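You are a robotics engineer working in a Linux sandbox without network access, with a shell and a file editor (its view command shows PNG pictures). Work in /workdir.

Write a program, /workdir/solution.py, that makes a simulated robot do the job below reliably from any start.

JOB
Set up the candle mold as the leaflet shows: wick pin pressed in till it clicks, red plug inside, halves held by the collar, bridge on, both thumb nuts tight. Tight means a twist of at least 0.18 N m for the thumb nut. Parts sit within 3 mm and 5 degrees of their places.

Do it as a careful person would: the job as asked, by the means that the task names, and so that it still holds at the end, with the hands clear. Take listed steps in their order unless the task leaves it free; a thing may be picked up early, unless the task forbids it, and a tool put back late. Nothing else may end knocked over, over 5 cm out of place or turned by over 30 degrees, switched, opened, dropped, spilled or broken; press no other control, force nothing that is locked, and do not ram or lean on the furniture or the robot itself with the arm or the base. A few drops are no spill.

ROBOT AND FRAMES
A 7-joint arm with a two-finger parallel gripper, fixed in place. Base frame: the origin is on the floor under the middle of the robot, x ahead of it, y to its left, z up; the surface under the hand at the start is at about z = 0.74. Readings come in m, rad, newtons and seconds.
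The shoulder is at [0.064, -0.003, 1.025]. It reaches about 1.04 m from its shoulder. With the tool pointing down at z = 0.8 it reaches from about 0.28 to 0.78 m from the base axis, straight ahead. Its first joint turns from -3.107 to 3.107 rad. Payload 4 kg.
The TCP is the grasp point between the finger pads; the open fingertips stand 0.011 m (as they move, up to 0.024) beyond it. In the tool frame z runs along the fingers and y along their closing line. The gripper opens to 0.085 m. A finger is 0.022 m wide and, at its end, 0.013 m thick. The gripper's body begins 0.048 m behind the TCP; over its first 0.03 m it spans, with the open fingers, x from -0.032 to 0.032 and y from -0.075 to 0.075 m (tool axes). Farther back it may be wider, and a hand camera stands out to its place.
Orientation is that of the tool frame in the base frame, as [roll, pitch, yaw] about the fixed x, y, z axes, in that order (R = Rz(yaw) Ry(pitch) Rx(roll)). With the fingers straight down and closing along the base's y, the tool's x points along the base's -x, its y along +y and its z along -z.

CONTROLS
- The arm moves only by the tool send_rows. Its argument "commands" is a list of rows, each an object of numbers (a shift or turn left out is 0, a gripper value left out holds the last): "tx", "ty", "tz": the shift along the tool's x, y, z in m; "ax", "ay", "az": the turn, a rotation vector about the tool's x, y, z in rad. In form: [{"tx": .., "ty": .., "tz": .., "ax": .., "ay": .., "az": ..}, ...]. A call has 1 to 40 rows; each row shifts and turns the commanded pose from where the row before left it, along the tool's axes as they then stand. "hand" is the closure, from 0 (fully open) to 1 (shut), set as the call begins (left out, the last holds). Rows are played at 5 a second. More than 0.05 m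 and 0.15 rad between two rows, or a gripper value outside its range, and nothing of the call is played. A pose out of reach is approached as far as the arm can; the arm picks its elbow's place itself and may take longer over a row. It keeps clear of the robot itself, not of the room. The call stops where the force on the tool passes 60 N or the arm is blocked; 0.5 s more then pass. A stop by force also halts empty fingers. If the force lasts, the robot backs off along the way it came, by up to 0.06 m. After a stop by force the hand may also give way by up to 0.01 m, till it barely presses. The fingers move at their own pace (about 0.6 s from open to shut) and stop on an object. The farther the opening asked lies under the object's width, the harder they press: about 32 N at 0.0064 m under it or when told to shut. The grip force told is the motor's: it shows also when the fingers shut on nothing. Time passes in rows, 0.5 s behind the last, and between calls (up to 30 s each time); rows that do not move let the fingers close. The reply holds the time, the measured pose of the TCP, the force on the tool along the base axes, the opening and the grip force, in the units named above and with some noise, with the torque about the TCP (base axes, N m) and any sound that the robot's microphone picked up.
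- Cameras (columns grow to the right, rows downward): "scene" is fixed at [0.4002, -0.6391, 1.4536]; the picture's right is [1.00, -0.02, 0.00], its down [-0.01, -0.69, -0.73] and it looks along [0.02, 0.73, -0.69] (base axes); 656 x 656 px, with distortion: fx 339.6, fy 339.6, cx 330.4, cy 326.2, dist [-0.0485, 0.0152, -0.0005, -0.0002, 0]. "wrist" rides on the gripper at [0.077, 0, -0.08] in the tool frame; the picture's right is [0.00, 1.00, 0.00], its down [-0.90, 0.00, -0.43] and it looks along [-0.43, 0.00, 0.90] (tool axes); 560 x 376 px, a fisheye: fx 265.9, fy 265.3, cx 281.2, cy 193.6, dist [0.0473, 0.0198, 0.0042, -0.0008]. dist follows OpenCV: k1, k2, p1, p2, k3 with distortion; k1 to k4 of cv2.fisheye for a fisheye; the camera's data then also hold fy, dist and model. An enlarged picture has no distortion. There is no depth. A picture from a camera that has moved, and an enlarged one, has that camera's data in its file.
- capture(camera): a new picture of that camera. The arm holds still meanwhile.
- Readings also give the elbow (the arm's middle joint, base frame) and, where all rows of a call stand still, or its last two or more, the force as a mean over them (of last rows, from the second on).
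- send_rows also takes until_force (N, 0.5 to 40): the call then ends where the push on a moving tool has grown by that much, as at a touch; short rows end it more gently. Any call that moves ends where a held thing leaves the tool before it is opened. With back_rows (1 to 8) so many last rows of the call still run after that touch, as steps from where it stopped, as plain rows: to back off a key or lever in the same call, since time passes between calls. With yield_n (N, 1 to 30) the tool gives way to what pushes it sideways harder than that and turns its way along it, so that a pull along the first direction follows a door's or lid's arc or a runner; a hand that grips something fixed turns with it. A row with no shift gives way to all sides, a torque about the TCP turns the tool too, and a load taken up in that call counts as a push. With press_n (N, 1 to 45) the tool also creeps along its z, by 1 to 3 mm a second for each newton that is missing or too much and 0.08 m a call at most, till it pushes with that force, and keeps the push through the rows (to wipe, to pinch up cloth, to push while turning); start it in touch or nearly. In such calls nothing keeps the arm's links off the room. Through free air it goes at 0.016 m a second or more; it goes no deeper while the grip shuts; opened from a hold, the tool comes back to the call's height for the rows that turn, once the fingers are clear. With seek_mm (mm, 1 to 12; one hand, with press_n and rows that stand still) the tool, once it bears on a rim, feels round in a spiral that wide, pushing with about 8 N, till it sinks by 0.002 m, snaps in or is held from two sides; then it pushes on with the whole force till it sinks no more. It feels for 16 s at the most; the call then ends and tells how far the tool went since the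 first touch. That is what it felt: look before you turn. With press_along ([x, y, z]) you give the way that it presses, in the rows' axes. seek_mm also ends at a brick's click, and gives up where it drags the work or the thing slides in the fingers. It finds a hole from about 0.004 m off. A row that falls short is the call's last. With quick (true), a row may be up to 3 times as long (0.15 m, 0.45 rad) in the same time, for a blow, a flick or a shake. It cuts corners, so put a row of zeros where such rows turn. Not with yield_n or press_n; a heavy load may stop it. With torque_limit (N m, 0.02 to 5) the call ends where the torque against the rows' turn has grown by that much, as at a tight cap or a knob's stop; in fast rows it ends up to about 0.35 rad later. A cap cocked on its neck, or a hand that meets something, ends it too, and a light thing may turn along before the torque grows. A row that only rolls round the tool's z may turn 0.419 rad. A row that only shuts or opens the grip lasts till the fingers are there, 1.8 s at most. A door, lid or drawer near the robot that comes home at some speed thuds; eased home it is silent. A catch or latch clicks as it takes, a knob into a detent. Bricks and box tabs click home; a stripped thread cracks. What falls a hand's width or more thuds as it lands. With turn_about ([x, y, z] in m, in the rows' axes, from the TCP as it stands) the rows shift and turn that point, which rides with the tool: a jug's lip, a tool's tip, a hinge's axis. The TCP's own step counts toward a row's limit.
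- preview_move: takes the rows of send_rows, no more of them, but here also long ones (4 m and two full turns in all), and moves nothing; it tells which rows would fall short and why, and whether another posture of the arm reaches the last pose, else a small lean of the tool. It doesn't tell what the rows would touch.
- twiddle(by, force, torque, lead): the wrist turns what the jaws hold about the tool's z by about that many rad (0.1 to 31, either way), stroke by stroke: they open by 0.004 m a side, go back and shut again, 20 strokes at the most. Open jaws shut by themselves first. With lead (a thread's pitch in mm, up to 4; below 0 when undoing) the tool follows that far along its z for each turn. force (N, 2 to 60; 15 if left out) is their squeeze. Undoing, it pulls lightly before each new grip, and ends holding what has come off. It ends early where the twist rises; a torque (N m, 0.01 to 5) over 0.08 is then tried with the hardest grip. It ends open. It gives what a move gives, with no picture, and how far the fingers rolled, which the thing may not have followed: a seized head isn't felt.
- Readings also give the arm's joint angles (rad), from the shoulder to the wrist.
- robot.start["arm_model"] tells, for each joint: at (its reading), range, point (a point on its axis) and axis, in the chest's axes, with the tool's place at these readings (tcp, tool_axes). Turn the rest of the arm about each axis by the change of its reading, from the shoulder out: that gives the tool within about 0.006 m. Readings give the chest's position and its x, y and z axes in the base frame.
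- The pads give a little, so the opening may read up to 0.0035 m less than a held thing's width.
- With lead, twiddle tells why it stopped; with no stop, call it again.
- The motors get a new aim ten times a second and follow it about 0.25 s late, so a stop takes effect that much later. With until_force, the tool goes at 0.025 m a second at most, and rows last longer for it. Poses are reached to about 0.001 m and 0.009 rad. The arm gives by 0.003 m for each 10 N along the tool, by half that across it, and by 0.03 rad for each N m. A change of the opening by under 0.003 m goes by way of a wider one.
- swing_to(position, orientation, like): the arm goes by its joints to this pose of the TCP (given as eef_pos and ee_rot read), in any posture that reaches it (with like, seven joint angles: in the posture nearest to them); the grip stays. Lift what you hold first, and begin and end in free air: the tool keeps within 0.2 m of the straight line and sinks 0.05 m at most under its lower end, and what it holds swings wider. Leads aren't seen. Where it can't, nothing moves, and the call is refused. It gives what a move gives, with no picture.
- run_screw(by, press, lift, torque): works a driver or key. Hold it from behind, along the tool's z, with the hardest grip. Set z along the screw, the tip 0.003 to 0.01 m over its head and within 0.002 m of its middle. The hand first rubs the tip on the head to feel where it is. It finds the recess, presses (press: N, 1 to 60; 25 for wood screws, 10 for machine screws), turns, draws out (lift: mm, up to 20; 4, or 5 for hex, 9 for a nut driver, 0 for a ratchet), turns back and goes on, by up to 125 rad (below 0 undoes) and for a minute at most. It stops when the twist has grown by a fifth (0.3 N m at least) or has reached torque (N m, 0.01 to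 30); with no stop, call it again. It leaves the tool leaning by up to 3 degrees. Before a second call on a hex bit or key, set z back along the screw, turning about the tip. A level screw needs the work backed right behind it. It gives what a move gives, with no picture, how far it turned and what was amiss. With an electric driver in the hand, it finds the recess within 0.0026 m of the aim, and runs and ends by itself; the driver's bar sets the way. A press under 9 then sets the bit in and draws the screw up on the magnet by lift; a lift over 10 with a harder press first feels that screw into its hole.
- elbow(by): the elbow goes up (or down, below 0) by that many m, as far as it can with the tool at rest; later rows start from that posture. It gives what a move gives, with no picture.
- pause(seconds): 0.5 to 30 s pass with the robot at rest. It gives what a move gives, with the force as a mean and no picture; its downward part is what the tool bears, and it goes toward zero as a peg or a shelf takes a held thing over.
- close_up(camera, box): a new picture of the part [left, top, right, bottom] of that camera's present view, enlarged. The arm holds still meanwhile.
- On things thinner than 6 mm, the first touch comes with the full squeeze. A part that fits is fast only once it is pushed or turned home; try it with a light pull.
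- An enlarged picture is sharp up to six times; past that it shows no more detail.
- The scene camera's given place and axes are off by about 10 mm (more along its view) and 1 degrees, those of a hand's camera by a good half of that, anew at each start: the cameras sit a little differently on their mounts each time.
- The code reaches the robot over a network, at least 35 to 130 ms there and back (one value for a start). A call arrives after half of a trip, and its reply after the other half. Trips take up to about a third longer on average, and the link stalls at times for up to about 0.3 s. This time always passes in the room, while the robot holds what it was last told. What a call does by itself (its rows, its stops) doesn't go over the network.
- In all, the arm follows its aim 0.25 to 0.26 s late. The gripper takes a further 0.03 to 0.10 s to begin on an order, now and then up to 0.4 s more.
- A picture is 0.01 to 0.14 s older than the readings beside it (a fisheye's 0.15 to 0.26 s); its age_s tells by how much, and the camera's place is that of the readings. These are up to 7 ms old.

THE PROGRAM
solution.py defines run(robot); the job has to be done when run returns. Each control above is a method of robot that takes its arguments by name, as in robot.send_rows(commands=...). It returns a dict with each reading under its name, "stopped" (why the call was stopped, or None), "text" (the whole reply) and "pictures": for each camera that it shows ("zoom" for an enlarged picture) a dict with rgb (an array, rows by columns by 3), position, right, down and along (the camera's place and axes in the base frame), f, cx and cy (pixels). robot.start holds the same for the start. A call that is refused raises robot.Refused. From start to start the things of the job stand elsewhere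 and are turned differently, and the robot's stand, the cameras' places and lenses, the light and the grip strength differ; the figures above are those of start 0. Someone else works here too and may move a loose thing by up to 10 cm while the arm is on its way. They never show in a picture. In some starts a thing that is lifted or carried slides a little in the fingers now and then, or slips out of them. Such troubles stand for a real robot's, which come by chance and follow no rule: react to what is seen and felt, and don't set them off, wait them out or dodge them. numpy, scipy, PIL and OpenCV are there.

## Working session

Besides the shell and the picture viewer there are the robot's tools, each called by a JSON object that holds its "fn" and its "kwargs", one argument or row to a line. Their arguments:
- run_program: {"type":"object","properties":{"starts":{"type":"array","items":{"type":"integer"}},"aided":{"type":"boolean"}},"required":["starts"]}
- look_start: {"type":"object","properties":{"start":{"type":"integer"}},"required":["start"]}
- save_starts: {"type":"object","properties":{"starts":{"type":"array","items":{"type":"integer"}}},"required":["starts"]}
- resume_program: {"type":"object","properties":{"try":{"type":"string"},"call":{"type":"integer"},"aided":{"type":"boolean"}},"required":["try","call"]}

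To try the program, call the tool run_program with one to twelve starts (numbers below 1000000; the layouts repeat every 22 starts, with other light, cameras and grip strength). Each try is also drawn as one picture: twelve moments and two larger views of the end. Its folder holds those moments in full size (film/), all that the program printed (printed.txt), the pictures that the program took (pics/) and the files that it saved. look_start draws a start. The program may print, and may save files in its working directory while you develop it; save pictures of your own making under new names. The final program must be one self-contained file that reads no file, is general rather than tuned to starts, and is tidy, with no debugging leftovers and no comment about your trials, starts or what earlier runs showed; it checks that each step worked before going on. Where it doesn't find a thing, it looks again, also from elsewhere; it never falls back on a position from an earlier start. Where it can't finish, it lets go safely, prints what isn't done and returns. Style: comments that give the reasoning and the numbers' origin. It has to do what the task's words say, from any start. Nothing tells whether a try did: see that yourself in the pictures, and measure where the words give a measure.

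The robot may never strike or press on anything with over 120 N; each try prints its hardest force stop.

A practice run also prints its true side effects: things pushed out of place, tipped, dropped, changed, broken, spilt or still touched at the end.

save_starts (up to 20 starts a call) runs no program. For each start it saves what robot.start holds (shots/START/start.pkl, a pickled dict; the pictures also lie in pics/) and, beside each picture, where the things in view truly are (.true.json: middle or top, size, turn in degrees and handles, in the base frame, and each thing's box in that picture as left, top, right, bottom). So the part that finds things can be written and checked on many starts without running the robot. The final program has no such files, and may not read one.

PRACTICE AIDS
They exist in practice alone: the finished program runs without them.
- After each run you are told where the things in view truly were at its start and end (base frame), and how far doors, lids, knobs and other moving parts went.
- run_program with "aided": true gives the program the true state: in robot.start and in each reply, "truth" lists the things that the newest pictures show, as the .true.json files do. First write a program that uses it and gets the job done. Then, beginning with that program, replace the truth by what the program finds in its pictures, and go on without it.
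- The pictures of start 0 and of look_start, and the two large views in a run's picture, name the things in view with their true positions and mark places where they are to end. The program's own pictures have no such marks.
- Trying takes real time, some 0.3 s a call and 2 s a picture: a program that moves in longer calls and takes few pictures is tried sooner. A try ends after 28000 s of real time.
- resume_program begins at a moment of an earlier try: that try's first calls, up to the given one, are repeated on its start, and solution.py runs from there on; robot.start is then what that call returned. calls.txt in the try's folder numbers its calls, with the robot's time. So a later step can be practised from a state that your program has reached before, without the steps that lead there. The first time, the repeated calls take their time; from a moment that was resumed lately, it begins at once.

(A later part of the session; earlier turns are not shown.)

View /tmp/m.png

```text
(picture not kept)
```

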